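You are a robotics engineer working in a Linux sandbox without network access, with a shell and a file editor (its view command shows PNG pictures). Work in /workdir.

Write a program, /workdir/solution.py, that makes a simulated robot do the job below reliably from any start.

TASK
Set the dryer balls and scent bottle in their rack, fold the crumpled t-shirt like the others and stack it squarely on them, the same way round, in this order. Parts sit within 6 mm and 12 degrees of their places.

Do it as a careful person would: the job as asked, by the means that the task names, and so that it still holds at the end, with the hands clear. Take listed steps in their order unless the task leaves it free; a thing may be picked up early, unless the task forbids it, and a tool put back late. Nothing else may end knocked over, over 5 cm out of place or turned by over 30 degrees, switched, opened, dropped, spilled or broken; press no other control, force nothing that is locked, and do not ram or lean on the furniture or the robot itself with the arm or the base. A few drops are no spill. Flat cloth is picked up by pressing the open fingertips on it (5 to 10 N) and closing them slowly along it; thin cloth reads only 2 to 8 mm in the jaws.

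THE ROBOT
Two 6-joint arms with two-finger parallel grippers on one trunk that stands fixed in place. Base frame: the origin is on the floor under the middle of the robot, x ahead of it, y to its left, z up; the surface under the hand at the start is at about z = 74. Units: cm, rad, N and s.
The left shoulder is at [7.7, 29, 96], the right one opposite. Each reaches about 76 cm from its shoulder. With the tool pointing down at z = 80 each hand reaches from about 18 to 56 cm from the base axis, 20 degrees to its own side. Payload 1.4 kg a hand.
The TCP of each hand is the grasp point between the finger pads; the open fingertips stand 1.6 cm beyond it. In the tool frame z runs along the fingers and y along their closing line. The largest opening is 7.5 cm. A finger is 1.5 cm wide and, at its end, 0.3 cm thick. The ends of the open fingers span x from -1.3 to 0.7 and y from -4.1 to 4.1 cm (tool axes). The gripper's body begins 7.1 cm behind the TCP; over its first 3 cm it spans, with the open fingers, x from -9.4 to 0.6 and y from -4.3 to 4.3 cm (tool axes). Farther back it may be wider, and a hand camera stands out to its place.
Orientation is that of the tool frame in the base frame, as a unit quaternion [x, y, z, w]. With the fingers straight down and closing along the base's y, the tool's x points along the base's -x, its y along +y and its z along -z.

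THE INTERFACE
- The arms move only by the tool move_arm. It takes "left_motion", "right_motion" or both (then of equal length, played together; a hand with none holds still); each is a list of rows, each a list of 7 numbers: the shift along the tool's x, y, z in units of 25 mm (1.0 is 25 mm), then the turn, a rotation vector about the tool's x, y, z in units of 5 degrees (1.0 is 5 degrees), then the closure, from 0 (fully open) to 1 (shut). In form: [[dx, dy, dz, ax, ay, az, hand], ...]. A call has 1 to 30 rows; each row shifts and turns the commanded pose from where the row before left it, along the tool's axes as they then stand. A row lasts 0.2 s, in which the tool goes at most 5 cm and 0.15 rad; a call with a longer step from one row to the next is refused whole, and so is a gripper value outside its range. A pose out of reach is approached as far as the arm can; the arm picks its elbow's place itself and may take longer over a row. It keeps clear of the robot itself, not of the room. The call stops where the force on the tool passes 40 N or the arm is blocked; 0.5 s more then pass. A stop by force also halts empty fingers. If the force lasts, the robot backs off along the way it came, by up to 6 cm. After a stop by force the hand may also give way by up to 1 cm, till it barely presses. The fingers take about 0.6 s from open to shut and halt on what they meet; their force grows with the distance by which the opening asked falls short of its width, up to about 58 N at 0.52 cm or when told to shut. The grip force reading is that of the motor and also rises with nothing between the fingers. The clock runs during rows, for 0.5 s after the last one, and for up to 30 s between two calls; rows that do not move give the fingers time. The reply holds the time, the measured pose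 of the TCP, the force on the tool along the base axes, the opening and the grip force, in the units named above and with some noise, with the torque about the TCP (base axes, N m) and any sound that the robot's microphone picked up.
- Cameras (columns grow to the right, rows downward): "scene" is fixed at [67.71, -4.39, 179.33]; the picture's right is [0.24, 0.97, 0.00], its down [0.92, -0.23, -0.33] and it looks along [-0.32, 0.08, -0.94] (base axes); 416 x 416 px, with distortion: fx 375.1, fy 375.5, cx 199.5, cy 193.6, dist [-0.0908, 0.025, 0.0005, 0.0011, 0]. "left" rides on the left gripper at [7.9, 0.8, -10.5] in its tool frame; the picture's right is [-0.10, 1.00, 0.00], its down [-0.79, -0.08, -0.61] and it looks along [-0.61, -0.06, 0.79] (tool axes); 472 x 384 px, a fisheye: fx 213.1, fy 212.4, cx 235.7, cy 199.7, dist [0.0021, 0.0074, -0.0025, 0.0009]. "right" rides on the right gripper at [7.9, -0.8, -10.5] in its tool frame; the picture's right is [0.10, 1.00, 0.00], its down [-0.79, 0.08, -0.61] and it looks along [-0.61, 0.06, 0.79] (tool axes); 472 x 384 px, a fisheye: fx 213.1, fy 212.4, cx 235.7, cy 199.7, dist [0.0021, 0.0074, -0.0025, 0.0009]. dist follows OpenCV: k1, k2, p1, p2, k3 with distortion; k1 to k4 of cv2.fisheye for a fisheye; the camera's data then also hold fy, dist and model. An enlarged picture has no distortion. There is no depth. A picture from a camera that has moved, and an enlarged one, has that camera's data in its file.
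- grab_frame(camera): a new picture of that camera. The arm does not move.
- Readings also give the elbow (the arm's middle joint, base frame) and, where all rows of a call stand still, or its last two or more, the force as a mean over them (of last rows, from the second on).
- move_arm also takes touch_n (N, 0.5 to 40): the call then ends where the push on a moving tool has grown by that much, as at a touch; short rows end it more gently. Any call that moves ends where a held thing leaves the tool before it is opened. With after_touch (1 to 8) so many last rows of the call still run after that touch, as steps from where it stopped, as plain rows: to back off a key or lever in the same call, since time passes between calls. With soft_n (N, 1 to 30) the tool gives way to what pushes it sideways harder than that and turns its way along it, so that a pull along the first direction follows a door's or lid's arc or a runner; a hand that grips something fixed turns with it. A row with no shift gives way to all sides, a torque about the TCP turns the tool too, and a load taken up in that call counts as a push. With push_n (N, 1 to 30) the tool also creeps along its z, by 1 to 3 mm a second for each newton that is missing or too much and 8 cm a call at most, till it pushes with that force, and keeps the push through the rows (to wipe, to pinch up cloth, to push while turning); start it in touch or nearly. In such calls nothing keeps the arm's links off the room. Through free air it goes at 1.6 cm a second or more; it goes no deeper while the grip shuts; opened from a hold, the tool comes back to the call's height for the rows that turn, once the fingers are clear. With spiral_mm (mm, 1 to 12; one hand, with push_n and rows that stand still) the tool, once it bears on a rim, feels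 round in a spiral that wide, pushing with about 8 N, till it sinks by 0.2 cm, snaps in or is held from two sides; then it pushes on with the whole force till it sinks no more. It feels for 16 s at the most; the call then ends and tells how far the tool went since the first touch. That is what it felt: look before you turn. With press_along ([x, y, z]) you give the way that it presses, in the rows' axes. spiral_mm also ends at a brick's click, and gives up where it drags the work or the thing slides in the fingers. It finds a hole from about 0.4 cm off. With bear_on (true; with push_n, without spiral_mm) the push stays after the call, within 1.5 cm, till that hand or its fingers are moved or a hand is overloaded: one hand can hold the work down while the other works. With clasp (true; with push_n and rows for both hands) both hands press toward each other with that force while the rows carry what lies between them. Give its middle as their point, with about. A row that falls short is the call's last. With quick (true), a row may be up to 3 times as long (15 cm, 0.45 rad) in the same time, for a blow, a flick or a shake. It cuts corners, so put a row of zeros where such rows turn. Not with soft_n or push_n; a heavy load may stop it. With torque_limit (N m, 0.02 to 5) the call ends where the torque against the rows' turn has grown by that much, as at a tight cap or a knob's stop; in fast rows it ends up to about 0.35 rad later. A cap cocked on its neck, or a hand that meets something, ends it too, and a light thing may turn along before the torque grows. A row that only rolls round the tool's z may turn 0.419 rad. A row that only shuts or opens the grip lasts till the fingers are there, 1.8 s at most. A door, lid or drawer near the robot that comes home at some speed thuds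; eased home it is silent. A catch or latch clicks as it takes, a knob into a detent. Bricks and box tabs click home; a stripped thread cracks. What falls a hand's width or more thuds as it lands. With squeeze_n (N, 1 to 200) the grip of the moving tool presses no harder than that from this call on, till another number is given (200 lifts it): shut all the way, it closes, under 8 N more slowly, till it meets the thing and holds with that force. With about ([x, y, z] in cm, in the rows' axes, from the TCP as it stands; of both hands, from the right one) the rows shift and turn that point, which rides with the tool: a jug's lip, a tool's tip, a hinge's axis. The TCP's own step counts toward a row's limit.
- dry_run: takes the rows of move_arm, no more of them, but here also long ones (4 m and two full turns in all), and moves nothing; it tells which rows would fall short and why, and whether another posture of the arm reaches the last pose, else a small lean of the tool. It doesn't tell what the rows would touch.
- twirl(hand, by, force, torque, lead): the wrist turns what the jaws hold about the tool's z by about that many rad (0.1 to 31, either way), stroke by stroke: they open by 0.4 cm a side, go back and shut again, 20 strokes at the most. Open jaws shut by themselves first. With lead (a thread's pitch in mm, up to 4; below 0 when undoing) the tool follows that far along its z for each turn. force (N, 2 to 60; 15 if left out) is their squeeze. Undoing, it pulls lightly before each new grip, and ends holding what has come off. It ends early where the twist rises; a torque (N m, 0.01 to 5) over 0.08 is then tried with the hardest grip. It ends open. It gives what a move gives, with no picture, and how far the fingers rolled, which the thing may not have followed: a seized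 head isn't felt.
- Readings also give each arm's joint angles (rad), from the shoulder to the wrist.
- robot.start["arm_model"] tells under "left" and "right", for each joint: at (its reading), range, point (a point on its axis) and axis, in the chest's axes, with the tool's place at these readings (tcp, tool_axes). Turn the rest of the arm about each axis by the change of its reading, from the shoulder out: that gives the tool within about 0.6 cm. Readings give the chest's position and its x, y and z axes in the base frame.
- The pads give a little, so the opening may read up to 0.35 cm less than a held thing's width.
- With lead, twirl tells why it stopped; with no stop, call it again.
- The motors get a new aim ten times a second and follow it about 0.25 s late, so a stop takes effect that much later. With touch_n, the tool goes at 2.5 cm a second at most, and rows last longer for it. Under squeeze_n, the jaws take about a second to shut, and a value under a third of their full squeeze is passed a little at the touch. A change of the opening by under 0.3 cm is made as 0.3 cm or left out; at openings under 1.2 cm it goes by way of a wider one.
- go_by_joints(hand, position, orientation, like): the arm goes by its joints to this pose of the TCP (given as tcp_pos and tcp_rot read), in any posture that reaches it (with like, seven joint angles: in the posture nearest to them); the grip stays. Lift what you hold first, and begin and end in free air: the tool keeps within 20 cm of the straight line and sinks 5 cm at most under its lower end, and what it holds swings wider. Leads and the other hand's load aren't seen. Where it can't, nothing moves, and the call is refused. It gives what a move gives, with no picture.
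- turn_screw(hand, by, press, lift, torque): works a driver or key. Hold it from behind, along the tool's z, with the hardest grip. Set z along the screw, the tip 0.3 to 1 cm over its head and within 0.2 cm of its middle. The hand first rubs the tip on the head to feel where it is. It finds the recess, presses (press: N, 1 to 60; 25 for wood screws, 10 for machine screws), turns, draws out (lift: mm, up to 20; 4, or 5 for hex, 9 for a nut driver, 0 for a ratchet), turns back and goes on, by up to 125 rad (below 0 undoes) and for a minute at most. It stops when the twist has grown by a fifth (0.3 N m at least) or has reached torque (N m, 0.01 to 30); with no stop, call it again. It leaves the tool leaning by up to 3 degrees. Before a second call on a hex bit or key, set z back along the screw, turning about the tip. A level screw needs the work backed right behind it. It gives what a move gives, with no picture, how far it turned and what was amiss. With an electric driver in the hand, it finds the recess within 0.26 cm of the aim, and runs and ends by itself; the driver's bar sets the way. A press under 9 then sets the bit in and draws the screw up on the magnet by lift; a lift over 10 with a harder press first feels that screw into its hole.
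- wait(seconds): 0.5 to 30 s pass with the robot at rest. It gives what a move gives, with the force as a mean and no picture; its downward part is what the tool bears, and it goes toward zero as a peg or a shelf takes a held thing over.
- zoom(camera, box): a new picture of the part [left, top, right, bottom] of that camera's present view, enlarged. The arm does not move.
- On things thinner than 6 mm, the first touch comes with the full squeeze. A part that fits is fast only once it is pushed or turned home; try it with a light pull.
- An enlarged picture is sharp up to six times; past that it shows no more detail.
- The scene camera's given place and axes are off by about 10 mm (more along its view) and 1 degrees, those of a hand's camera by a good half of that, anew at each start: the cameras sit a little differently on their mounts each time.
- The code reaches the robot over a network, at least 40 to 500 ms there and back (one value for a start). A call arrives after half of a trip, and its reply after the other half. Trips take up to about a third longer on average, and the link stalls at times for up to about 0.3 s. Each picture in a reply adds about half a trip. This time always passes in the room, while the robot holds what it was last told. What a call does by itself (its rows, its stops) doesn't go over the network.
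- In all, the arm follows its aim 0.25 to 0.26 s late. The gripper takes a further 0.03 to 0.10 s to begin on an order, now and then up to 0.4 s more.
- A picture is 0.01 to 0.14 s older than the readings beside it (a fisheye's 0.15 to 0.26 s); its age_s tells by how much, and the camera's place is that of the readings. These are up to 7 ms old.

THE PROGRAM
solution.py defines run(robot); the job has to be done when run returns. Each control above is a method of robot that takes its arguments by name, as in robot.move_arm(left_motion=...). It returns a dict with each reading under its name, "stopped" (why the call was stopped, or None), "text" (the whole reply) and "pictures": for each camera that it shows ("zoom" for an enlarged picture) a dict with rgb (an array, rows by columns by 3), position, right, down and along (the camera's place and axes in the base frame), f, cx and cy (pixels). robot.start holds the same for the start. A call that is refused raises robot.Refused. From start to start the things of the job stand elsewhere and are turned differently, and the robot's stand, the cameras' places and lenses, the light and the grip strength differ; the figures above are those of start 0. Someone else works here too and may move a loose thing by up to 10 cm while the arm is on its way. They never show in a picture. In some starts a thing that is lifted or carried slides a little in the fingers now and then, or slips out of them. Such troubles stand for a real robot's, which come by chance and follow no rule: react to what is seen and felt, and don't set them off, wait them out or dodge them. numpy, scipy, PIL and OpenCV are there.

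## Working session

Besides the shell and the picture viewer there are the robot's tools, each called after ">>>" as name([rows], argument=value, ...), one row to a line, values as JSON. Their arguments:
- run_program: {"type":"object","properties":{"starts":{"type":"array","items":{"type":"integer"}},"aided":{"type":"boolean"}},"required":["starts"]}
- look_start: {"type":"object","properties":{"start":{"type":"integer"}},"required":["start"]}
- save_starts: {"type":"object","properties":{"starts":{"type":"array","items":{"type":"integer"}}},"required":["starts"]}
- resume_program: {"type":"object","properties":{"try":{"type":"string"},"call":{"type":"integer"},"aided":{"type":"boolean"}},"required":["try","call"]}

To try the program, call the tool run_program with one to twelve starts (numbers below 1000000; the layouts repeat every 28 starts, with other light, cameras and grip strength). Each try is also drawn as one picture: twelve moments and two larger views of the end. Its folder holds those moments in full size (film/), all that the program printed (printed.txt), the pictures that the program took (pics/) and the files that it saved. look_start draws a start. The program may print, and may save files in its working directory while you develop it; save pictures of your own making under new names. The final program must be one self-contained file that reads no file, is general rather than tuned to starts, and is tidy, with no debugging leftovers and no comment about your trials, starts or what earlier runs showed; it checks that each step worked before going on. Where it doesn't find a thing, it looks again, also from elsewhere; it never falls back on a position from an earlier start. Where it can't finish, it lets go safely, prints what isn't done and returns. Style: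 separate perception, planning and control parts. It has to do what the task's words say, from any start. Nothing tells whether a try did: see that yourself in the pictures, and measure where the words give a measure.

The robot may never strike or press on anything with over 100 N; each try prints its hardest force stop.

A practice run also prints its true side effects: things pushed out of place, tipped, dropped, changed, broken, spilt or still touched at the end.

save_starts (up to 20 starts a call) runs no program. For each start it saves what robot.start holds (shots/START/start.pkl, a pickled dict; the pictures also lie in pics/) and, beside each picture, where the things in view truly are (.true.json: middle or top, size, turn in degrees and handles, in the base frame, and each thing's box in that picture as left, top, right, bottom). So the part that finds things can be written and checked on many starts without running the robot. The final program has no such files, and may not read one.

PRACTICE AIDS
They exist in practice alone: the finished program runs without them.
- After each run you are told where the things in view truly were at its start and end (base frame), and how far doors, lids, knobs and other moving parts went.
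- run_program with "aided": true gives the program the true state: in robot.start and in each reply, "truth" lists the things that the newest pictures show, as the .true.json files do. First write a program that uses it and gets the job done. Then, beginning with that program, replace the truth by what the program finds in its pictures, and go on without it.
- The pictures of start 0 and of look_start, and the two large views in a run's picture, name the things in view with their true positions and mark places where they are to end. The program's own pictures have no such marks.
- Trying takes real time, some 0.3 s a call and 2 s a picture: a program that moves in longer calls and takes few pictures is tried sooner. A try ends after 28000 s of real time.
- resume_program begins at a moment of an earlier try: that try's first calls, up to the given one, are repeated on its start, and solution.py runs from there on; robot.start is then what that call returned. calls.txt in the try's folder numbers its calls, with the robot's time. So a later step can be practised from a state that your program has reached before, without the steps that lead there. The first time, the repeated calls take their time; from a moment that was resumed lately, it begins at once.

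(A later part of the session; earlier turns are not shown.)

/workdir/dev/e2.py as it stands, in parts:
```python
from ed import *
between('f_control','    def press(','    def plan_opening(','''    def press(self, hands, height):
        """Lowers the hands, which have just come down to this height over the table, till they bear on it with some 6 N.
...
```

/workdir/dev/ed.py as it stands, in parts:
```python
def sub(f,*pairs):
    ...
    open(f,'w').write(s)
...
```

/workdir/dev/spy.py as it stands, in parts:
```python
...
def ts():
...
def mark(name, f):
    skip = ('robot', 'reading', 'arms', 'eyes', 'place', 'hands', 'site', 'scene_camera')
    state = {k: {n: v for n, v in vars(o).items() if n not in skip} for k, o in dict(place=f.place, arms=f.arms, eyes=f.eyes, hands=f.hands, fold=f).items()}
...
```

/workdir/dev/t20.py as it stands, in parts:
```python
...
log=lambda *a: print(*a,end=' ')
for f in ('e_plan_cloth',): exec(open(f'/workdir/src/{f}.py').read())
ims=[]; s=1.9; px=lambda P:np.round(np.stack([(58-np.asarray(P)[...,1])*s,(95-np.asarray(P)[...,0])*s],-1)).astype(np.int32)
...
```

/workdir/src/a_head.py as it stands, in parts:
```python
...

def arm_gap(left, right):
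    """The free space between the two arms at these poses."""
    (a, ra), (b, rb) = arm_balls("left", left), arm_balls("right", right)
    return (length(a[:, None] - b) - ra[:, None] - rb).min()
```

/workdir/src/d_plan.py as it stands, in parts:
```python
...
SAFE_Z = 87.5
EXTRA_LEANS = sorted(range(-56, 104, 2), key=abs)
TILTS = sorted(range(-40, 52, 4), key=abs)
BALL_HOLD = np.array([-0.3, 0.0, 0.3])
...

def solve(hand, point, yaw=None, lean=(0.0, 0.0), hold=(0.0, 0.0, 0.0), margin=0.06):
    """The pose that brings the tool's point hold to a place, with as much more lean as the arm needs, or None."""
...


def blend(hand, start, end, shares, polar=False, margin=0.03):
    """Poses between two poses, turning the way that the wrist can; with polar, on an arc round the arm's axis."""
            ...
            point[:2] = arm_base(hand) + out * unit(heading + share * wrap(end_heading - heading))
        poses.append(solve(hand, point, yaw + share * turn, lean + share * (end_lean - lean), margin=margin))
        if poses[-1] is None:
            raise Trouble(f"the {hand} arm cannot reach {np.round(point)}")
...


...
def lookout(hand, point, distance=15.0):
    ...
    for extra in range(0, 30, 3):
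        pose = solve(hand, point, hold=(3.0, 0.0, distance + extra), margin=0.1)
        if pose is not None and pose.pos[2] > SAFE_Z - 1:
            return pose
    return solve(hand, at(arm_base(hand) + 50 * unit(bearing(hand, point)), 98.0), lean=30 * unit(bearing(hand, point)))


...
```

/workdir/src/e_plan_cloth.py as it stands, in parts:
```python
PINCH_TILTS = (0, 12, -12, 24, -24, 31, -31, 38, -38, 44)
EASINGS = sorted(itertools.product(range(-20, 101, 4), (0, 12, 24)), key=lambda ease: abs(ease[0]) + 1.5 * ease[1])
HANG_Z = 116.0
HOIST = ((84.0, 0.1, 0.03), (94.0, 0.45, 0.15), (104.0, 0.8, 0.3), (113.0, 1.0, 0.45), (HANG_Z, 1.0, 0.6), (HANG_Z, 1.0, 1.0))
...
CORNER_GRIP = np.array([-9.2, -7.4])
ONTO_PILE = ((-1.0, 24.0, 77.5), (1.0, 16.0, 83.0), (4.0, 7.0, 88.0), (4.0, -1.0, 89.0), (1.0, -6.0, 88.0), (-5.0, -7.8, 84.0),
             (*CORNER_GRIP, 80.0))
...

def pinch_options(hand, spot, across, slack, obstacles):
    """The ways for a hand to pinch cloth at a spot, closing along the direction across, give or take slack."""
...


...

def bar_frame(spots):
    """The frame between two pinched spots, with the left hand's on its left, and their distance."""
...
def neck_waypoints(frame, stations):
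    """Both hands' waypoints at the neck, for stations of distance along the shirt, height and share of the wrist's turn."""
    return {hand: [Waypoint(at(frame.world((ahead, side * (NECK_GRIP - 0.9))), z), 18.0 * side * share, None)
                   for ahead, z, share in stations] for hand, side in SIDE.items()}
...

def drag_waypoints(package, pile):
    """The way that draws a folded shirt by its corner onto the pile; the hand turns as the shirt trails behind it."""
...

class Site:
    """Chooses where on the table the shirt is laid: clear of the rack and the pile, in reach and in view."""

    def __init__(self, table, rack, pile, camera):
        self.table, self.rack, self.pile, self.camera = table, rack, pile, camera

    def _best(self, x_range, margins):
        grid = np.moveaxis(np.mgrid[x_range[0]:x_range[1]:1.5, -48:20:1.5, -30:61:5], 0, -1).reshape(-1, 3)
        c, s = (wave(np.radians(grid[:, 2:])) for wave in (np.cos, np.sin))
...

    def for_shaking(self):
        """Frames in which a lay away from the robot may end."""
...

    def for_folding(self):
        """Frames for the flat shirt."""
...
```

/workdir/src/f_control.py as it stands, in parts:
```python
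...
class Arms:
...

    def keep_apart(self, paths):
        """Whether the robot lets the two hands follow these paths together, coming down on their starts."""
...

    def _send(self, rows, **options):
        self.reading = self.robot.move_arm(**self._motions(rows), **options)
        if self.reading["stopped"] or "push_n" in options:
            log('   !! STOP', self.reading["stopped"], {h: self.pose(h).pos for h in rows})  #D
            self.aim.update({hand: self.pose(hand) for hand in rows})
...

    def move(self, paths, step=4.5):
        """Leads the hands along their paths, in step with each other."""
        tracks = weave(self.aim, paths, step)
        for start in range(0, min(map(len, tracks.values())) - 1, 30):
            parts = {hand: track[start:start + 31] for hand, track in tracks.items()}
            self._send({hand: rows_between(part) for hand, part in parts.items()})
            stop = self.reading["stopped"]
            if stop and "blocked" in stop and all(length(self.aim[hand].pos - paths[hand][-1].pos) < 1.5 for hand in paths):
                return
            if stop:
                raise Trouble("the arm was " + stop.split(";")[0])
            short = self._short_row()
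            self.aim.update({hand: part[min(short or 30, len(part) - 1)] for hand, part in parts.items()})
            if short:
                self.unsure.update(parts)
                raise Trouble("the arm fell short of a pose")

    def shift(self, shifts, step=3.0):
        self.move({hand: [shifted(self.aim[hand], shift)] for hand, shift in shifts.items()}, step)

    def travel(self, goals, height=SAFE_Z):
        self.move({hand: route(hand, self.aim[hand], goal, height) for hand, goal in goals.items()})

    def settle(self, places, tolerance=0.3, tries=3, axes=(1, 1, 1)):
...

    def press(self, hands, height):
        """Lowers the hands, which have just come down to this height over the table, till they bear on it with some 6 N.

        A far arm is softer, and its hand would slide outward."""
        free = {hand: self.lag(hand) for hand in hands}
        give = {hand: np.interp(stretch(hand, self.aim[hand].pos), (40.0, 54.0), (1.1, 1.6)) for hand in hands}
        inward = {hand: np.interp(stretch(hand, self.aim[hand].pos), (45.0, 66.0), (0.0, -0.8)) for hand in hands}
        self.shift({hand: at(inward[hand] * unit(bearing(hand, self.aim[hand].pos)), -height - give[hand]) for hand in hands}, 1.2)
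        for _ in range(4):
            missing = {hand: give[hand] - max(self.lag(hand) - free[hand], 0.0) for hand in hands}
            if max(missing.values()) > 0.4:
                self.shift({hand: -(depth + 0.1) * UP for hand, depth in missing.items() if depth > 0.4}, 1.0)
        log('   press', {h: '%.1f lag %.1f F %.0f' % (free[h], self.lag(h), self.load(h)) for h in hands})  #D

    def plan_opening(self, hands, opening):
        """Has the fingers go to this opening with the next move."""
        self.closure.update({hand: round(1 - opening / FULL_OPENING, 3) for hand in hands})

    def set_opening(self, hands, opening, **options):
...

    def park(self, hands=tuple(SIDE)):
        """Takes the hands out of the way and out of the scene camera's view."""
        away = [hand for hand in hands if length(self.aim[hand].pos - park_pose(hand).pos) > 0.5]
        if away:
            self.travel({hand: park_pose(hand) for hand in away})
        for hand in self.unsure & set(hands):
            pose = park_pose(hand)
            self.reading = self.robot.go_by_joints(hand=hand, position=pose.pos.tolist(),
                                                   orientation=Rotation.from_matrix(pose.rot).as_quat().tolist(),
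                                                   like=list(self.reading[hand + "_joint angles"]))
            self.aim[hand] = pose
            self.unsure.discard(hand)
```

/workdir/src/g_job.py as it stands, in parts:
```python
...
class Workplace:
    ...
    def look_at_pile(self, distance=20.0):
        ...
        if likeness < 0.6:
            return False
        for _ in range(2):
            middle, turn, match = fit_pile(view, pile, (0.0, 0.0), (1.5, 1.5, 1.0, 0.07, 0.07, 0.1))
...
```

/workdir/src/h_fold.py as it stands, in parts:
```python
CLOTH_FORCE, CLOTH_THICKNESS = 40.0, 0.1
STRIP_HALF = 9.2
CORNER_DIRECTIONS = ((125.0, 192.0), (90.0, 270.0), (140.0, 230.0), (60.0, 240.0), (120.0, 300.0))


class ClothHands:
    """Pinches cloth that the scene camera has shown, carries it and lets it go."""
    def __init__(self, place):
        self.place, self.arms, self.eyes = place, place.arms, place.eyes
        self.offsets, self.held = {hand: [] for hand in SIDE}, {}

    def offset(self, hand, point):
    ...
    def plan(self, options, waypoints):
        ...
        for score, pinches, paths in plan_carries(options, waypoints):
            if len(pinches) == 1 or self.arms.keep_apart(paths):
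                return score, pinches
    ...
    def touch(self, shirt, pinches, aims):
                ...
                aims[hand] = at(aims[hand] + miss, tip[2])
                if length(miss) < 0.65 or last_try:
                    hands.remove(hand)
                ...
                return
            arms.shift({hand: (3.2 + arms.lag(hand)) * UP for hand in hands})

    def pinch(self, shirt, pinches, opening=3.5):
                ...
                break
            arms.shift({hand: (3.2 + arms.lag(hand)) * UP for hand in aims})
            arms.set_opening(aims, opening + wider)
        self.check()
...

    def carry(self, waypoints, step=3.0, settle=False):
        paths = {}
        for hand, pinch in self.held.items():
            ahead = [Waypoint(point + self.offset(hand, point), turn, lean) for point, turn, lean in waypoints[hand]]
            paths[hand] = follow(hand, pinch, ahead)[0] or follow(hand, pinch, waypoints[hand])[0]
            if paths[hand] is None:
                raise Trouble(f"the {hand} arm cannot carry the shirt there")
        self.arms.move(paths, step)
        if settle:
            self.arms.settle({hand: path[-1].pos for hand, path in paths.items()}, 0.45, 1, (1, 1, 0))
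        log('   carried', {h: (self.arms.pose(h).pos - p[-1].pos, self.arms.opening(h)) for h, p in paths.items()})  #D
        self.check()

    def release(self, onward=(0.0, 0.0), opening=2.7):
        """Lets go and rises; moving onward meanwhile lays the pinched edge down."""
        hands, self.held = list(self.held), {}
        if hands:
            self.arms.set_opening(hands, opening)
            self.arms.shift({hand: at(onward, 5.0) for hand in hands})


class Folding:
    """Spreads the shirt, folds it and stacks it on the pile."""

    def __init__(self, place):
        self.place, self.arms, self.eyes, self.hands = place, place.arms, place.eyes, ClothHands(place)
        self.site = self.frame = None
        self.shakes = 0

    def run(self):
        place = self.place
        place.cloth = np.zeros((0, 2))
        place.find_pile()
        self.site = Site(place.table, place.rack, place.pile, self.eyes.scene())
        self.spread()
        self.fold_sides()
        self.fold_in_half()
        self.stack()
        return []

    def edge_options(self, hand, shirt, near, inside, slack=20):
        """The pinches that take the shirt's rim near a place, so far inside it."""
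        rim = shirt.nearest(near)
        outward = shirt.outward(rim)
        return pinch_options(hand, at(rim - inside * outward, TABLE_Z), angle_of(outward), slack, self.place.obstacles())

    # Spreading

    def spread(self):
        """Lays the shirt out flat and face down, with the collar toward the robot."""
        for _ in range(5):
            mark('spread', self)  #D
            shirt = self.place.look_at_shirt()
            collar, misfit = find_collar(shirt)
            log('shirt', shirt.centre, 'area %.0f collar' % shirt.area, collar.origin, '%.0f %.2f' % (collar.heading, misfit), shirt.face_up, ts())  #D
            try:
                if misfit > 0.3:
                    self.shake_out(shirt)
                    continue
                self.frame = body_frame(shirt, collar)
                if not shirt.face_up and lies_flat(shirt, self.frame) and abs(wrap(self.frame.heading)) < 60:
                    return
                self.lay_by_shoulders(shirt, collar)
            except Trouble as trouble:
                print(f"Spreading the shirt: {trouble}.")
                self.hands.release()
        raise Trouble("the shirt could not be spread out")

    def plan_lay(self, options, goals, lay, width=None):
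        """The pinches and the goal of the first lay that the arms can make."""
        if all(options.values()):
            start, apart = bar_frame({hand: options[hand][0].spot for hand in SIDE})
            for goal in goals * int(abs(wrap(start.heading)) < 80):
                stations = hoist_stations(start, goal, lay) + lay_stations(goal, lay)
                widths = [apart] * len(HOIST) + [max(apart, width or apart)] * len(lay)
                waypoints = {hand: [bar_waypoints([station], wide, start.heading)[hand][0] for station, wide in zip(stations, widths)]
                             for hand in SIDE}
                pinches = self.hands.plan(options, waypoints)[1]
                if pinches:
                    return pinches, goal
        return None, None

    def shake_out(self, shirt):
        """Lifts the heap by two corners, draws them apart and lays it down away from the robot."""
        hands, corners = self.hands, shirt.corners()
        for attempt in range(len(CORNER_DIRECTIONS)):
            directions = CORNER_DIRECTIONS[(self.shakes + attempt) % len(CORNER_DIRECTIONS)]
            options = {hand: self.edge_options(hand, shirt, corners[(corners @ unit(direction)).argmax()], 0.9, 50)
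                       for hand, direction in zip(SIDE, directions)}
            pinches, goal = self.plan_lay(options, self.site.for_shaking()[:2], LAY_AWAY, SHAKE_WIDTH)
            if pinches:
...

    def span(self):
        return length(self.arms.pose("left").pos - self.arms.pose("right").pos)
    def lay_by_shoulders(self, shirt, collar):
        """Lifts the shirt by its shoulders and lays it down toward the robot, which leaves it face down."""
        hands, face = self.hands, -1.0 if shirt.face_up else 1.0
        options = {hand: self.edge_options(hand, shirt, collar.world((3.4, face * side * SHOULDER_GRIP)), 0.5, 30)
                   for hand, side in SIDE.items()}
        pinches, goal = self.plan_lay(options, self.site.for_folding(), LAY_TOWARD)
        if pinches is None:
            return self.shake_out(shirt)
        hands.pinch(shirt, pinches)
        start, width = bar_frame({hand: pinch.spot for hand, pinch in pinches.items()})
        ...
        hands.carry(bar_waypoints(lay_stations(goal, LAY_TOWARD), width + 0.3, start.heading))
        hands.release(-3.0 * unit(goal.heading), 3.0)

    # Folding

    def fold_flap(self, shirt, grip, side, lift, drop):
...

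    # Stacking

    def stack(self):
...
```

```bash
cd /workdir/dev && cat > /tmp/e1.py <<'EOF'
from ed import *
between('d_plan','EXTRA_LEANS =','TILTS =','''EXTRA_LEANS = sorted(range(-56, 104, 2), key=abs)
''')
between('d_plan','def solve(','def blend(','''def solve(hand, point, hold, margin=0.06):
    """The pose that brings the tool's point hold to a place, with as little lean as the arm needs, or None."""
    heading = bearing(hand, point)
    for extra in EXTRA_LEANS:
        rot = attitude(heading, extra * unit(heading))
        pose = Pose(point - rot @ hold, rot)
        if reachable(hand, pose, margin):
            return pose
    return None


def easings(leans, turns, dodges):
    """Ways to make a pose easier, the mildest first: strain, more lean outward, less roll, and a step ahead."""
    return sorted((abs(lean) + 1.5 * turn + 12.0 * abs(dodge), lean, turn, dodge)
                  for lean, turn, dodge in itertools.product(leans, turns, dodges))


def eased(hand, point, yaw, lean, hold, ways):
    """The strains and the poses that bring the tool's point hold to a place, eased in these ways."""
    heading = bearing(hand, point)
    out, rolled = unit(heading), math.copysign(1.0, wrap(yaw - heading))
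    for strain, extra, turn, dodge in ways:
        rot = attitude(yaw - rolled * turn, lean + extra * out)
        yield strain, Pose(point + (dodge, 0.0, 0.0) - rot @ hold, rot)


FINE_EASINGS = easings(EXTRA_LEANS, range(0, 25, 3), (0.0, 1.0, 2.5, 4.5))


''')
sub('d_plan','''        poses.append(solve(hand, point, yaw + share * turn, lean + share * (end_lean - lean), margin=margin))
''','''        ways = eased(hand, point, yaw + share * turn, lean + share * (end_lean - lean), np.zeros(3), FINE_EASINGS)
        poses.append(next((pose for _, pose in ways if reachable(hand, pose, margin)), None))
''','''pose = solve(hand, point, hold=(3.0, 0.0, distance + extra), margin=0.1)''','''pose = solve(hand, np.array(point), (3.0, 0.0, distance + extra), 0.1)''',
'''    return solve(hand, at(arm_base(hand) + 50 * unit(bearing(hand, point)), 98.0), lean=30 * unit(bearing(hand, point)))
''','''    out = unit(bearing(hand, point))
    return Pose(at(arm_base(hand) + 50 * out, 98.0), attitude(bearing(hand, point), 36 * out))
''')
between('a_head','def arm_gap(',None,'''def arm_gap(left, right):
    """The free space between the two arms at these poses."""
    (a, ra), (b, rb) = arm_balls("left", left), arm_balls("right", right)
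    return (length(a[:, None] - b) - ra[:, None] - rb).min()


def drawn_together(left, right, by):
    """The two poses, each moved by so much along the line between the arms' nearest parts."""
    (a, ra), (b, rb) = arm_balls("left", left), arm_balls("right", right)
    i, j = np.unravel_index((length(a[:, None] - b) - ra[:, None] - rb).argmin(), (len(a), len(b)))
    way = by * (b[j] - a[i]) / length(b[j] - a[i])
    return Pose(left.pos + way, left.rot), Pose(right.pos - way, right.rot)

''')
between('f_control','    def keep_apart(','    def _send(','''    def keep_apart(self, paths, margin):
        """Whether the robot lets the two hands follow these paths together, even if each strays by margin toward the other."""
        routes = [route(hand, self.aim[hand], paths[hand][0]) + paths[hand][1:] for hand in SIDE]
        tracks = zip(*(drawn_together(left, right, margin) for left, right in zip(*routes)))
        rows = {hand: rows_between([self.aim[hand], *track]) for hand, track in zip(SIDE, tracks)}
        reply = self.robot.dry_run(**self._motions(rows))
        if "other arm" in reply["text"]: log('   dry', '%.1f' % min(map(arm_gap, *routes)), reply["text"][:100])  #D
        return "other arm" not in reply["text"]

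''')
between('f_control','    def move(','    def shift(','''    def move(self, paths, step=4.5):
        """Leads the hands along their paths, in step with each other. A stiff joint may block an arm; it then starts anew."""
        tracks, hitches = weave(self.aim, paths, step), 0
        while min(map(len, tracks.values())) > 1:
            parts = {hand: track[:31] for hand, track in tracks.items()}
            self._send({hand: rows_between(part) for hand, part in parts.items()})
            stop = self.reading["stopped"]
            if stop and ("blocked" not in stop or hitches == 2):
                raise Trouble("the arm was " + stop.split(";")[0])
            if stop:
                if all(length(self.aim[hand].pos - paths[hand][-1].pos) < 1.5 for hand in paths):
                    return
                row, hitches = int(re.findall(r"\\d+", stop)[0]), hitches + 1
                tracks = weave(self.aim, {hand: track[row:] for hand, track in tracks.items()}, step)
                continue
            short = self._short_row()
            self.aim.update({hand: part[min(short or 30, len(part) - 1)] for hand, part in parts.items()})
            if short:
                self.unsure.update(parts)
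                raise Trouble("the arm fell short of a pose")
            tracks = {hand: track[30:] for hand, track in tracks.items()}

''')
between('f_control','    def press(','    def plan_opening(','''    def press(self, hands, height):
        """Lowers the hands, which have just come down to about this height over the table, till they bear on it.

        A far arm is softer, so it takes longer steps, and its hand would slide outward."""
        stretches = {hand: stretch(hand, self.aim[hand].pos) for hand in hands}
        inward = {hand: np.interp(far, (45.0, 66.0), (0.0, -0.8)) * unit(bearing(hand, self.aim[hand].pos))
                  for hand, far in stretches.items()}
        self.shift({hand: at(shift, -height - 0.3) for hand, shift in inward.items()}, 1.2)
        steps = {hand: np.interp(far, (40.0, 54.0), (0.7, 1.1)) for hand, far in stretches.items()}
        for n in range(5):
            before = {hand: self.pose(hand).pos[2] for hand in steps}
            self.shift({hand: -step * UP for hand, step in steps.items()}, 1.2)
            steps = {hand: step for hand, step in steps.items() if before[hand] - self.pose(hand).pos[2] > 0.4 * step}
            if not steps:
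                break
        log('   press', n, {h: 'lag %.1f F %.0f' % (self.lag(h), self.load(h)) for h in hands})  #D

''')
sub('f_control','''        if self.reading["stopped"] or "push_n" in options:
''','''        if self.reading["stopped"]:
''')

between('e_plan_cloth','EASINGS =','HANG_Z =','''PLANNED_EASINGS = easings(range(-20, 101, 4), (0, 12, 24), (0.0,))
NEEDED_EASINGS = easings(range(-20, 101, 4), (0, 12, 24, 36), (0.0, 1.5, -1.5, 3.0, -3.0, 5.0))
DIP = 5.0
''')
between('e_plan_cloth','def pinch_options(','def bar_frame(','''def pinch_options(hand, spot, outward, slack, obstacles, dip=DIP):
    """The ways for a hand to pinch cloth at a spot, closing along the direction outward, give or take slack.

    The outer finger dips, so that it gets under the cloth's edge."""
    out, options = at(unit(bearing(hand, spot)), 0.0), []
    for side, turn, tilt in itertools.product((-90, 90), range(-slack, slack + 1, 10), PINCH_TILTS):
        yaw = outward + side + turn
        rot = attitude(yaw, tilt * unit(yaw) - dip * unit(outward + turn))
        pose = Pose(spot - rot @ fingertip(rot), rot)
        if all(reachable(hand, shifted(pose, shift)) for shift in (0.7 * out - 2 * UP, 4 * UP - out, 4 * UP)):
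            room = min(clearance(pose, 4.0, obstacles), 1.0)
            ease = 0.012 * abs(tilt) + 0.0006 * turn ** 2 + 0.001 * abs(wrap(yaw - bearing(hand, spot)))
            options += [Pinch(room - ease, spot, pose, yaw, tilt)] * int(room > -1.0)
    return options


def follow(hand, pinch, waypoints, ways=PLANNED_EASINGS):
    """The poses that lead the pinched cloth through the waypoints, or None, and the mean strain of their easing.

    A waypoint without a lean keeps the tilt of the pinch."""
    found = []
    for point, turn, lean in waypoints:
        yaw = pinch.yaw + turn
        poses = eased(hand, point, yaw, pinch.tilt * unit(yaw) if lean is None else lean, fingertip(pinch.pose.rot), ways)
        found.append(next(((strain, pose) for strain, pose in poses
                           if reachable(hand, pose, 0.05) and clearance(pose, 0.0, np.zeros((0, 4))) > 0.5), None))
        if found[-1] is None:
            return None, math.inf
    return list(map(last, found)), np.mean(list(map(first, found)))


def carries(hand, options, waypoints):
    """Scores, pinches and paths for the best of a hand's pinches with which it can follow its waypoints."""
    found = []
    for pinch in sorted(options, key=first, reverse=True)[:70]:
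        poses, strain = follow(hand, pinch, waypoints)
        if poses:
            found.append((pinch.score - 0.01 * strain, pinch, [pinch.pose] + poses))
    return found


def plan_carries(options, waypoints, count=6):
    """The best choices of a pinch for each hand, as scores, pinches and paths. Two arms had better keep apart."""
    hands = list(options)
    found = [carries(hand, options[hand], waypoints[hand]) for hand in hands] if all(options.values()) else [[]]
    if not all(found):
        return []
    scores = sum(np.ix_(*(list(map(first, choices)) for choices in found)))
    if len(hands) == 2:
        a, b = (np.array([[np.column_stack(arm_balls(hand, pose)) for pose in path] for _, _, path in choices])
                for hand, choices in zip(hands, found))
        gaps = np.array([(length(one[:, :, None, :3] - b[:, :, None, :, :3]) - one[:, :, None, 3] - b[:, :, None, :, 3])
                         .min(axis=(1, 2, 3)) for one in a])
        scores = scores + 0.4 * np.minimum(gaps, 3.0) + 0.15 * np.minimum(gaps, 6.0)
    best = zip(*np.unravel_index(np.argsort(-scores, axis=None)[:3 * count:3], scores.shape))
    return [(scores[index], *({hand: choices[k][part] for hand, choices, k in zip(hands, found, index)} for part in (1, 2)))
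            for index in best]


''')
between('e_plan_cloth','ONTO_PILE =','TRAIL =','')
between('e_plan_cloth','def drag_waypoints(','class Site','''def drag_waypoints(package, pile, swing):
    """A way that draws a folded shirt by its corner onto the pile, swinging out by so much beyond its place.

    The hand turns as the shirt trails behind it."""
    x, y = CORNER_GRIP
    way = ((x + 0.5 * swing, 24.0, 77.5), (x + 0.7 * swing, 16.0, 83.0), (x + swing, 7.0, 88.0), (x + swing, y + 3.0, 89.0),
           (x + 0.8 * swing, y, 88.5), (x + 0.3 * swing, y, 84.5), (x, y, 80.0))
    points = [at(package.world(CORNER_GRIP), TABLE_Z + 2.0)]
    points += [at(pile.world(point[:2]), point[2]) for point in way[int(pile.local(points[0])[1] < 27.0):]]
    start = trail = package.heading + angle_of(CORNER_GRIP)
    waypoints = [Waypoint(points[0], 0.0, np.zeros(2))]
    for a, b in zip(points, points[1:]):
        count = int(length(b - a) / 9.0) + 1
        for share in np.arange(1, count + 1) / count:
            for _ in range(10):
                trail += math.degrees(math.sin(math.radians(angle_of(b - a) - trail)) * length((b - a)[:2]) / (10 * count * TRAIL))
            waypoints.append(Waypoint(a + share * (b - a), trail - start, np.zeros(2)))
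    return waypoints


def square_drag(package, pile):
    """The way onto the pile at whose end the shirt lies square with it."""
    ways = [drag_waypoints(package, pile, swing) for swing in np.arange(6.0, 20.0, 0.5)]
    log('   swing', 6 + .5 * np.argmin([abs(wrap(package.heading + way[-1].turn - pile.heading)) for way in ways]))  #D
    return min(ways, key=lambda way: abs(wrap(package.heading + way[-1].turn - pile.heading)))


''')
EOF
python /tmp/e1.py 2>&1 || PYTHONPATH=. python /tmp/e1.py; sed -n 1,16p ../src/d_plan.py; cat t22.py
```

```text
Traceback (most recent call last):
  File "/tmp/e1.py", line 1, in <module>
    from ed import *
ModuleNotFoundError: No module named 'ed'
# ----------------------------------------------------------------------------------------------
# Planning
# ----------------------------------------------------------------------------------------------

SAFE_Z = 87.5
EXTRA_LEANS = sorted(range(-56, 104, 2), key=abs)
TILTS = sorted(range(-40, 52, 4), key=abs)
BALL_HOLD = np.array([-0.3, 0.0, 0.3])
BOTTLE_HOLD, BOTTLE_WAIST, BOTTLE_SLANT = np.array([-0.3, 0.0, 0.0]), 4.0, 14
FINGER_POINTS = np.array([(-1.1, 1.4), (0.5, 1.4), (0.4, -0.5), (-2.6, -0.5), (0.4, -2.5), (-2.0, -2.5), (-4.5, -2.5),
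                          (0.4, -5.0), (-3.2, -5.0), (-7.0, -5.0)])

Grip = namedtuple("Grip", "score pose tilt")


def shifted(pose, shift):
from lib import *
import re
line=[l for l in open('/workdir/runs/045_start0/marks.txt') if l.startswith('spread')][2]
Table=Table if 'Table' in globals() else None
st=eval(line.split(' ',2)[2]); print(st['place']['table'])
P={'left':((47.4,-3.8),12,24),'right':((41.8,-15.2),-37,-31)}
pin={}
for h,(s,yaw,tilt) in P.items():
    rot=attitude(yaw,tilt*unit(yaw)); s=at(s,74.); pin[h]=Pinch(0,s,Pose(s-rot@fingertip(rot),rot),yaw,tilt)
start,width=bar_frame({h:p.spot for h,p in pin.items()}); goal=Frame((62.5,-10.5),5)
W=bar_waypoints(hoist_stations(start,goal,LAY_AWAY),width,start.heading)
for h in SIDE:
    path=follow(h,pin[h],W[h])[0]
    for a,b in zip([pin[h].pose]+path,path):
        print(h,b.pos,np.round(yaw_and_lean(b.rot)[0]),yaw_and_lean(b.rot)[1],np.array(joints(h,b)),end=' ')
        try: print(len(weave({h:a},{h:[b]},4)[h]))
        except Trouble as t:
            print(t); print(np.array([[*yaw_and_lean(p.rot)[1],*joints(h,p),body_gap(p)] for p in blend(h,a,b,np.linspace(0,1,11))]))
```

```bash
cd /workdir/dev && cat > /tmp/e2.py <<'EOF'
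from ed import *
between('f_control','    def park(',None,'''    def park(self, hands=tuple(SIDE)):
        """Takes the hands out of the way and out of the scene camera's view: together, or else one after the other."""
        for group in (hands, *([hand] for hand in hands)):
            away = {hand: park_pose(hand) for hand in group if length(self.aim[hand].pos - park_pose(hand).pos) > 0.5}
            try:
                if away:
                    self.travel(away)
            except Trouble as trouble:
                print(f"Clearing the table: {trouble}.")
        for hand in self.unsure & set(hands):
            pose = park_pose(hand)
            self.reading = self.robot.go_by_joints(hand=hand, position=pose.pos.tolist(),
                                                   orientation=Rotation.from_matrix(pose.rot).as_quat().tolist(),
                                                   like=list(self.reading[hand + "_joint angles"]))
            self.aim[hand] = pose
            self.unsure.discard(hand)


''')
between('h_fold','CLOTH_FORCE,','class ClothHands','''CLOTH_FORCE, CLOTH_THICKNESS = 40.0, 0.1
HEM_FOLD, SLEEVE_FOLD = 9.5, 10.2
HEAP_AREA, HEAP_DIRECTIONS = 450.0, (125.0, 192.0)


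''')
sub('h_fold','''        self.offsets, self.held = {hand: [] for hand in SIDE}, {}
''','''        self.offsets, self.held, self.caution = {hand: [] for hand in SIDE}, {}, 1.2
''','self.arms.keep_apart(paths):','self.arms.keep_apart(paths, self.caution):',
'if length(miss) < 0.65 or last_try','if length(miss) < 0.8 or last_try',
'''            arms.shift({hand: (3.2 + arms.lag(hand)) * UP for hand in hands})
''','''            self.hover(hands)

    def hover(self, hands):
        self.arms.shift({hand: (4.3 + self.arms.lag(hand)) * UP for hand in hands})
''','''            arms.shift({hand: (3.2 + arms.lag(hand)) * UP for hand in aims})
''','''            self.hover(aims)
''')
between('h_fold','    def carry(','class Folding','''    def carry(self, waypoints, step=3.0, settle=False):
        paths = {}
        for hand, pinch in self.held.items():
            ahead = [Waypoint(point + self.offset(hand, point), turn, lean) for point, turn, lean in waypoints[hand]]
            paths[hand] = follow(hand, pinch, ahead, NEEDED_EASINGS)[0]
            if paths[hand] is None:
                raise Trouble(f"the {hand} arm cannot carry the shirt there")
        self.arms.move(paths, step)
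        if settle:
            self.arms.settle({hand: path[-1].pos for hand, path in paths.items()}, 0.45, 1, (1, 1, 0))
        log('   carried', {h: (self.arms.pose(h).pos - p[-1].pos, self.arms.opening(h)) for h, p in paths.items()})  #D
        self.check()

    def release(self, onward=(0.0, 0.0), opening=2.7):
        """Lets go and rises; moving onward meanwhile lays the pinched edge down."""
        hands, self.held = list(self.held), {}
        if hands:
            self.arms.set_opening(hands, opening)
            self.arms.shift({hand: at(onward, 5.0) for hand in hands})

    def put_down(self, spot):
        """Ends a carry that went wrong: brings the cloth down near a free spot if it hangs high, and lets go."""
        if self.arms.unsure == set(SIDE):
            self.caution = min(self.caution + 1.0, 3.2)
        middle = np.mean([self.arms.aim[hand].pos for hand in self.held] or [np.zeros(3)], axis=0)
        try:
            if middle[2] > 90.0:
                self.arms.shift({hand: at(spot, 85.0) - middle for hand in self.held})
        except Trouble as trouble:
            print(f"Putting the shirt down: {trouble}.")
        try:
            self.release()
        except Trouble as trouble:
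            print(f"Letting the shirt go: {trouble}.")


''')
between('h_fold','class Folding','    def edge_options','''class Folding:
    """Spreads the shirt, folds it and stacks it on the pile."""

    def __init__(self, place):
        self.place, self.arms, self.eyes, self.hands = place, place.arms, place.eyes, ClothHands(place)
        self.site = self.frame = None
        self.chance = np.random.default_rng(0)

    def run(self):
        place = self.place
        place.cloth = np.zeros((0, 2))
        place.find_pile()
        self.site = Site(place.table, place.rack, place.pile, self.eyes.scene())
        self.spread()
        self.fold_sides()
        self.attempt("Folding the shirt in half", self.fold_in_half)
        self.attempt("Stacking the shirt", self.stack)
        return []

    def recover(self, name, trouble):
        print(f"{name}: {trouble}.")
        self.hands.put_down(self.site.for_shaking()[0].world((-14.0, 0.0)))

    def attempt(self, name, step, *arguments):
        for _ in range(3):
            try:
                return step(*arguments)
            except Trouble as trouble:
                self.recover(name, trouble)
        raise Trouble(name.lower() + " did not work")

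''')
between('h_fold','    def spread(','    def span(','''    def spread(self):
        """Lays the shirt out flat and face down, with the collar toward the robot."""
        doubt = 0.0
        for count in range(16):
            mark('spread', self)  #D
            try:
                shirt = self.place.look_at_shirt()
                collar, misfit = find_collar(shirt)
                log('shirt', shirt.centre, 'area %.0f collar' % shirt.area, collar.origin, '%.0f %.2f' % (collar.heading, misfit), shirt.face_up, ts())  #D
                known = misfit + doubt < 0.36 and shirt.area > 700.0
                if known and not shirt.face_up and abs(wrap(collar.heading)) < 60:
                    self.frame = body_frame(shirt, collar)
                    if lies_flat(shirt, self.frame):
                        return
                doubt += 0.07
                if not (known and self.lay_by_shoulders(shirt, collar)):
                    doubt = 0.0
                    self.shake_out(shirt, count < 2 and shirt.area < HEAP_AREA)
            except Trouble as trouble:
                self.recover("Spreading the shirt", trouble)
        raise Trouble("the shirt could not be spread out")

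    def plan_lay(self, options, goals, lay, width=None):
        """The pinches and the goal of the first lay that the arms can make."""
        if all(options.values()):
            start, apart = bar_frame({hand: options[hand][0].spot for hand in SIDE})
            for goal in goals * int(abs(wrap(start.heading)) < 115):
                stations = hoist_stations(start, goal, lay) + lay_stations(goal, lay)
                widths = [apart] * len(HOIST) + [max(apart, width or apart)] * len(lay)
                waypoints = {hand: [bar_waypoints([station], wide, start.heading)[hand][0] for station, wide in zip(stations, widths)]
                             for hand in SIDE}
                pinches = self.hands.plan(options, waypoints)[1]
                if pinches:
                    return pinches, goal
        return None, None

    def corner_pairs(self, shirt, heaped):
        """Pairs of corners for the left and the right hand: those that jut out farthest in two directions on the near side."""
        corners, pairs = shirt.corners(), []
        middles, spreads = self.chance.uniform((140.0, 25.0), (220.0, 90.0), (16, 2)).T
        for directions in [HEAP_DIRECTIONS] * heaped + list(zip(middles - spreads, middles + spreads)):
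            pair = [int((corners @ unit(direction)).argmax()) for direction in directions]
            if pair not in pairs and 9.0 < length(corners[pair[0]] - corners[pair[1]]) < 42.0:
                pairs.append(pair)
                yield corners[pair]

    def shake_out(self, shirt, heaped):
        """Lifts the shirt by two corners, draws them apart and lays it down away from the robot."""
        hands, pinches = self.hands, None
        for pair in self.corner_pairs(shirt, heaped):
            options = {hand: self.edge_options(hand, shirt, corner, 0.9, 50) for hand, corner in zip(SIDE, pair)}
            pinches, goal = self.plan_lay(options, self.site.for_shaking()[:2], LAY_AWAY, SHAKE_WIDTH)
            if pinches:
                break
        hands.pinch(shirt, pinches, 3.0)
        start, width = bar_frame({hand: pinch.spot for hand, pinch in pinches.items()})
        hoist = hoist_stations(start, goal, LAY_AWAY)
        hands.carry(bar_waypoints(hoist, width, start.heading), 4.0)
        while width < SHAKE_WIDTH:
            before, step = self.span(), min(7.0, SHAKE_WIDTH - width)
            hands.carry(bar_waypoints(hoist[-1:], width + step, start.heading))
            if self.span() - before < step - 2.2:
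                width = self.span() - 1.0
                log('   taut at', width)  #D
                break
            width += step
        hands.carry(bar_waypoints(lay_stations(goal, LAY_AWAY), width, start.heading), 4.0)
        hands.release(opening=3.0)

''')
sub('h_fold','''which leaves it face down."""''','''which leaves it face down.

        Gives whether the arms can do so."""''','''            return self.shake_out(shirt)
''','''            return False
''','''        hands.release(-3.0 * unit(goal.heading), 3.0)
''','''        hands.release(-3.0 * unit(goal.heading), 3.0)
        return True
''')
between('h_fold','    def fold_flap(','    # Stacking','''    def fold_flap(self, shirt, grip, crease, lift, drop):
        """Turns the cloth at a place over the line that lies by crease to the left of the shirt's axis."""
        frame, plans, side = self.frame, [], np.sign(crease)
        start, end = frame.world(grip), frame.world((grip[0], 2 * crease - grip[1]))
        waypoints = flap_waypoints(start, end, lift, drop)
        for hand in SIDE:
            options = pinch_options(hand, at(start, TABLE_Z), frame.heading + 90 * side, 30, self.place.obstacles())
            plans.append(self.hands.plan({hand: options}, {hand: waypoints}))
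        pinches = max(plans, key=first)[1]
        self.hands.pinch(shirt, pinches)
        self.hands.carry({hand: waypoints for hand in pinches}, 2.0, settle=True)
        self.hands.release(-1.0 * side * frame.axes[1])

    def look(self):
        shirt = self.place.look_at_shirt()
        log('strip', *np.array([shirt.sides(self.frame, a) for a in (4, 8, 12, 17, 22, 28, 34, 39)]).T, ts())  #D
        return shirt

    def fold_hem_corner(self, side):
        shirt = self.look()
        ahead = shirt.end(self.frame, side * 12.0) - 3.0
        self.fold_flap(shirt, (ahead, shirt.sides(self.frame, ahead)[int(side > 0)] - side), side * HEM_FOLD, 4.5, 1.2)

    def fold_sleeve(self, side):
        shirt = self.look()
        rim = self.frame.local(shirt.rim)
        outermost = rim[side * rim[:, 1] > (side * rim[:, 1]).max() - 1.0].mean(axis=0)
        self.fold_flap(shirt, outermost - (0.0, 0.6 * side), side * SLEEVE_FOLD, 7.0, 1.5)

    def fold_sides(self):
        mark('sides', self)  #D
        for step, side in itertools.product((self.fold_hem_corner, self.fold_sleeve), (1, -1)):
            self.attempt("Folding a side in", step, side)

    def fold_in_half(self):
        mark('half', self)  #D
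        hands, shirt = self.hands, self.look()
        collar, misfit = find_collar(shirt, 8.0)
        frame = body_frame(shirt, collar)
        log('   collar', self.frame.local(collar.origin), '%.2f %.1f' % (misfit, frame.heading - self.frame.heading))  #D
        lift = [(2.3, 79.0, 0.0), (0.5, 86.0, 0.3), (-0.5, 93.0, 0.3)]
        spots = {hand: at(frame.world((0.5 - shirt.end(Frame(frame.origin, frame.heading + 180), -side * NECK_GRIP), side * NECK_GRIP)),
                          TABLE_Z) for hand, side in SIDE.items()}
        options = {hand: pinch_options(hand, spots[hand], frame.heading + 180 - 10 * side, 10, self.place.obstacles())
                   for hand, side in SIDE.items()}
        hands.pinch(shirt, hands.plan(options, neck_waypoints(frame, lift + half_fold_stations(29.0)))[1])
        hands.carry(neck_waypoints(frame, lift))
        raised_shirt = find_shirt(self.eyes.zoom(frame.world((22.0, 0.0)), 24.0), frame.world((22.0, 0.0)), 26.0, self.place.pile)
        hem = np.array([raised_shirt.end(frame, across) for across in (-6.0, 0.0, 6.0)])
        log('   hem', hem, raised_shirt.sides(frame, hem.min() - 2), ts())  #D
        hands.carry(neck_waypoints(frame, half_fold_stations(hem.mean() - 0.3)), settle=True)
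        hands.release(2.0 * unit(frame.heading), 2.3)
        self.frame = Frame(frame.world((hem.mean() - 9.0, 0.0)), frame.heading)

''')
sub('h_fold','drag_waypoints(package, place.pile)','square_drag(package, place.pile)')
sub('e_plan_cloth','18.0 * side * share','10.0 * side * share')
between('e_plan_cloth','    def __init__(self, table, rack, pile, camera)','    def _best','''    def __init__(self, table, rack, pile, camera):
        self.table, self.rack, self.pile, self.camera = table, rack, pile, camera
        self.for_shaking, self.for_folding = self._for_shaking(), self._for_folding()

''')
sub('e_plan_cloth','def for_shaking','def _for_shaking','def for_folding','def _for_folding')
import re
f='/workdir/src/h_fold.py'; s=open(f).read(); s=s.replace('for_shaking()','for_shaking').replace('for_folding()','for_folding'); open(f,'w').write(s)
sub('../dev/spy',"'site', 'scene_camera')","'site', 'scene_camera', 'chance')")
EOF
PYTHONPATH=. python /tmp/e2.py && cat > t23.py <<'EOF'
from lib import *
# neck pinch options and drags, offline
for o,hd in (((26.7,-7.5),7),((24,-10),-10),((25,-20),25),((34,0),0),((24,-25),45)):
    frame=Frame(o,hd); lift = [(2.3, 79.0, 0.0), (0.5, 86.0, 0.3), (-0.5, 93.0, 0.3)]
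    t=time.time()
    opt={h:pinch_options(h,at(frame.world((2.1,s*7.3)),74.),hd+180-10*s,10,np.zeros((0,4))) for h,s in SIDE.items()}
    P=plan_carries(opt,neck_waypoints(frame,lift+half_fold_stations(29.)))
    print(o,hd,[len(v) for v in opt.values()],'%.1fs'%(time.time()-t))
    for sc,p,w in P[:3]: print('   %.2f'%sc,{h:(int(wrap(q.yaw-hd)),q.tilt) for h,q in p.items()},np.round(list(map(arm_gap,w['left'],w['right'])),0),[yaw_and_lean(w[h][-1].rot)[1].round() for h in SIDE])
log=print
for pk,pl in ((((53.4,-4.5),12.5),((56,-54),0)),(((48,-10),-10),((50,-45),-15)),(((48,-10),20),((50,-45),15))):
    W=square_drag(Frame(*pk),Frame(*pl)); print(pk[1]+W[-1].turn-pl[1])
EOF
python t23.py
```

```text
(26.7, -7.5) 7 [24, 45] 0.2s
   3.21 {'left': (-100, 24), 'right': (-80, -38)} [8. 6. 6. 6. 6. 6. 6. 6. 6.] [array([  3., -24.]), array([-5., 38.])]
   3.16 {'left': (-100, 31), 'right': (-80, -31)} [8. 6. 6. 6. 6. 6. 6. 6. 6.] [array([  4., -31.]), array([-4., 31.])]
   3.16 {'left': (-90, 24), 'right': (-80, -38)} [8. 6. 6. 6. 6. 6. 6. 6. 6.] [array([  7., -23.]), array([-5., 38.])]
(24, -10) -10 [20, 0] 0.0s
(25, -20) 25 [0, 28] 0.0s
(34, 0) 0 [43, 43] 0.3s
   3.08 {'left': (-100, 24), 'right': (-80, -38)} [8. 6. 6. 6. 6. 6. 8. 9. 9.] [array([ 15., -30.]), array([11., 43.])]
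   3.06 {'left': (-100, 24), 'right': (100, 44)} [8. 6. 6. 6. 7. 7. 9. 9. 9.] [array([ 15., -30.]), array([11., 49.])]
   3.04 {'left': (-100, 24), 'right': (90, 44)} [9. 7. 7. 7. 7. 7. 8. 8. 8.] [array([ 15., -30.]), array([11., 45.])]
(24, -25) 45 [0, 16] 0.0s
0.42048209969979666
3.036989849542948
0.12678013554000245
```

```bash
cd /workdir/dev && python - <<'EOF'
from ed import *
sub('e_plan_cloth','0.15 * np.minimum(gaps, 6.0)','0.1 * np.minimum(gaps, 5.0)')
EOF
cat > t23.py <<'EOF'
from lib import *
lift = [(2.3, 79.0, 0.0), (0.5, 86.0, 0.3), (-0.5, 93.0, 0.3)]
for hd in (-15,5,25,45):
  print('hd',hd,'y=',list(range(-40,21,5)))
  for x in (23,25,27,29,31,34):
    row=[]
    for y in range(-40,21,5):
        frame=Frame((x,y),hd)
        opt={h:pinch_options(h,at(frame.world((2.1,s*7.3)),74.),hd+180-10*s,10,np.zeros((0,4))) for h,s in SIDE.items()}
        P=plan_carries(opt,neck_waypoints(frame,lift+half_fold_stations(30.)))
        row.append('%4.1f'%P[0][0] if P else '  %s '%('L' if not opt['left'] else 'R' if not opt['right'] else '-'))
    print(x,*row)
EOF
python t23.py; cat t20.py; python t20.py
```

```text
hd -15 y= [-40, -35, -30, -25, -20, -15, -10, -5, 0, 5, 10, 15, 20]
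23   L    -    R    R    R    R    R    R    R    R    R    R    R 
25   L    -    -    -  -1.0 -1.2 -1.4 -1.0 -1.2 -0.7  0.3   R    R 
27   L    -    -    -   2.6  2.7  2.8  2.8  2.8  2.8  2.8  2.8  2.8
29   L    -    -    -   2.6  2.6  2.8  2.8  2.8  2.8  2.8  2.8  2.8
31   L    L    -    -   2.3  2.6  2.7  2.7  2.7  2.8  2.8  2.8  2.8
34   L    L    -    -    -   2.5  2.6  2.7  2.7  2.7  2.7  2.7  2.7
hd 5 y= [-40, -35, -30, -25, -20, -15, -10, -5, 0, 5, 10, 15, 20]
23   L    L    L    L    L    L    L    L    L    L    L    L    L 
25   -    -   2.7  2.8  2.8  2.8  2.8  2.8  2.8  2.8  2.8  2.8  2.7
27   L    -   2.7  2.8  2.8  2.8  2.8  2.8  2.8  2.8  2.8  2.8  2.8
29   L    -    -   2.7  2.8  2.8  2.8  2.8  2.8  2.8  2.8  2.8  2.7
31   L    -    -   2.6  2.8  2.8  2.8  2.8  2.8  2.8  2.8  2.7  2.6
34   L    -    -    -   2.6  2.7  2.7  2.7  2.7  2.7  2.7  2.6  2.4
hd 25 y= [-40, -35, -30, -25, -20, -15, -10, -5, 0, 5, 10, 15, 20]
23   L    L    L    L    L    L    L    L    L    L    L    L    L 
25   L    L    L    L    L    L    L  -0.7 -1.7 -1.7 -1.4 -1.6 -2.8
27   L    L    L    L    L   0.9  1.9  2.0  2.0  1.9  1.5  0.6 -0.5
29   -   2.7  2.8  2.8  2.8  2.8  2.8  2.8  2.8  2.7  2.7  2.5   - 
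31   L   2.7  2.7  2.8  2.8  2.8  2.8  2.7  2.7  2.7  2.6  2.5   - 
34   L   2.7  2.7  2.7  2.8  2.7  2.7  2.7  2.7  2.6  2.6   -    - 
hd 45 y= [-40, -35, -30, -25, -20, -15, -10, -5, 0, 5, 10, 15, 20]
23   L    L    L    L    L    L    L    L    L    L    L    L    L 
25   L    L    L    L    L    L    L    L    L    L    L    L    L 
27   L    L    L    L    L    L    L    L    L  -1.2 -0.9   -    - 
29   L    L    L    L    L    L    L   1.0  1.7  1.2 -0.5   -    - 
31   L    L    L    L    L   2.4  2.2  2.4  2.7  2.2  0.8   -    R 
34   L   2.5  2.5  2.6  2.6  2.6  2.6  2.6  2.6  2.5   -    -    R 
from lib import *
import lay,sys
log=lambda *a: print(*a,end=' ')
for f in ('e_plan_cloth',): exec(open(f'/workdir/src/{f}.py').read())
ims=[]; s=1.9; px=lambda P:np.round(np.stack([(58-np.asarray(P)[...,1])*s,(95-np.asarray(P)[...,0])*s],-1)).astype(np.int32)
for i in range(28):
    r=lay.RACK[i]; rack=Frame(r['centre'],r['yaw']); pile=Frame(lay.PILE[i],lay.PILE[i][2]); T=Table(lay.X0[i],lay.X0[i]+60,-80,50)
    S=Site(T,rack,pile,View(cam.load(i)['pictures']['scene'])); print('\n',i,end=' '); t=time.time(); A=S.for_shaking(); B=S.for_folding()
    im=np.full((int(95*s),int(146*s),3),255,np.uint8); cv2.rectangle(im,tuple(px((T.far,58))),tuple(px((T.near,-88))),(230,210,170),-1)
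    cv2.fillPoly(im,[px(lay.rect(r['centre'],r['size'],r['yaw']))],(100,50,20)); cv2.fillPoly(im,[px(pile.world(FOLDED_OUTLINE))],(20,130,130))
    cv2.polylines(im,[px(B[0].world(SHIRT_OUTLINE))],True,(0,0,255)); cv2.polylines(im,[px(A[0].world([(0,20),(0,-22),(-29,-10),(-29,5),(-10,19)]))],True,(255,0,0))
    cv2.putText(im,str(i),(4,14),0,.5,(0,0,0)); im[:,-1]=0; im[-1]=0; ims.append(im)
print(time.time()-t); cam.save('a',cam.grid(ims,6))
   site [65.5 -7.5  5. ] [ 7.5  24.41  9.91 17.67  6.15  4.11  6.26  7.16]    site [27.5 -7.5  5. ] [ 6.8  23.51  2.36 14.46  2.81  5.4   8.22  5.51 11.  ] 
 0 Traceback (most recent call last):
  File "/workdir/dev/t20.py", line 8, in <module>
    S=Site(T,rack,pile,View(cam.load(i)['pictures']['scene'])); print('\n',i,end=' '); t=time.time(); A=S.for_shaking(); B=S.for_folding()
                                                                                                        ~~~~~~~~~~~~~^^
TypeError: 'list' object is not callable
```

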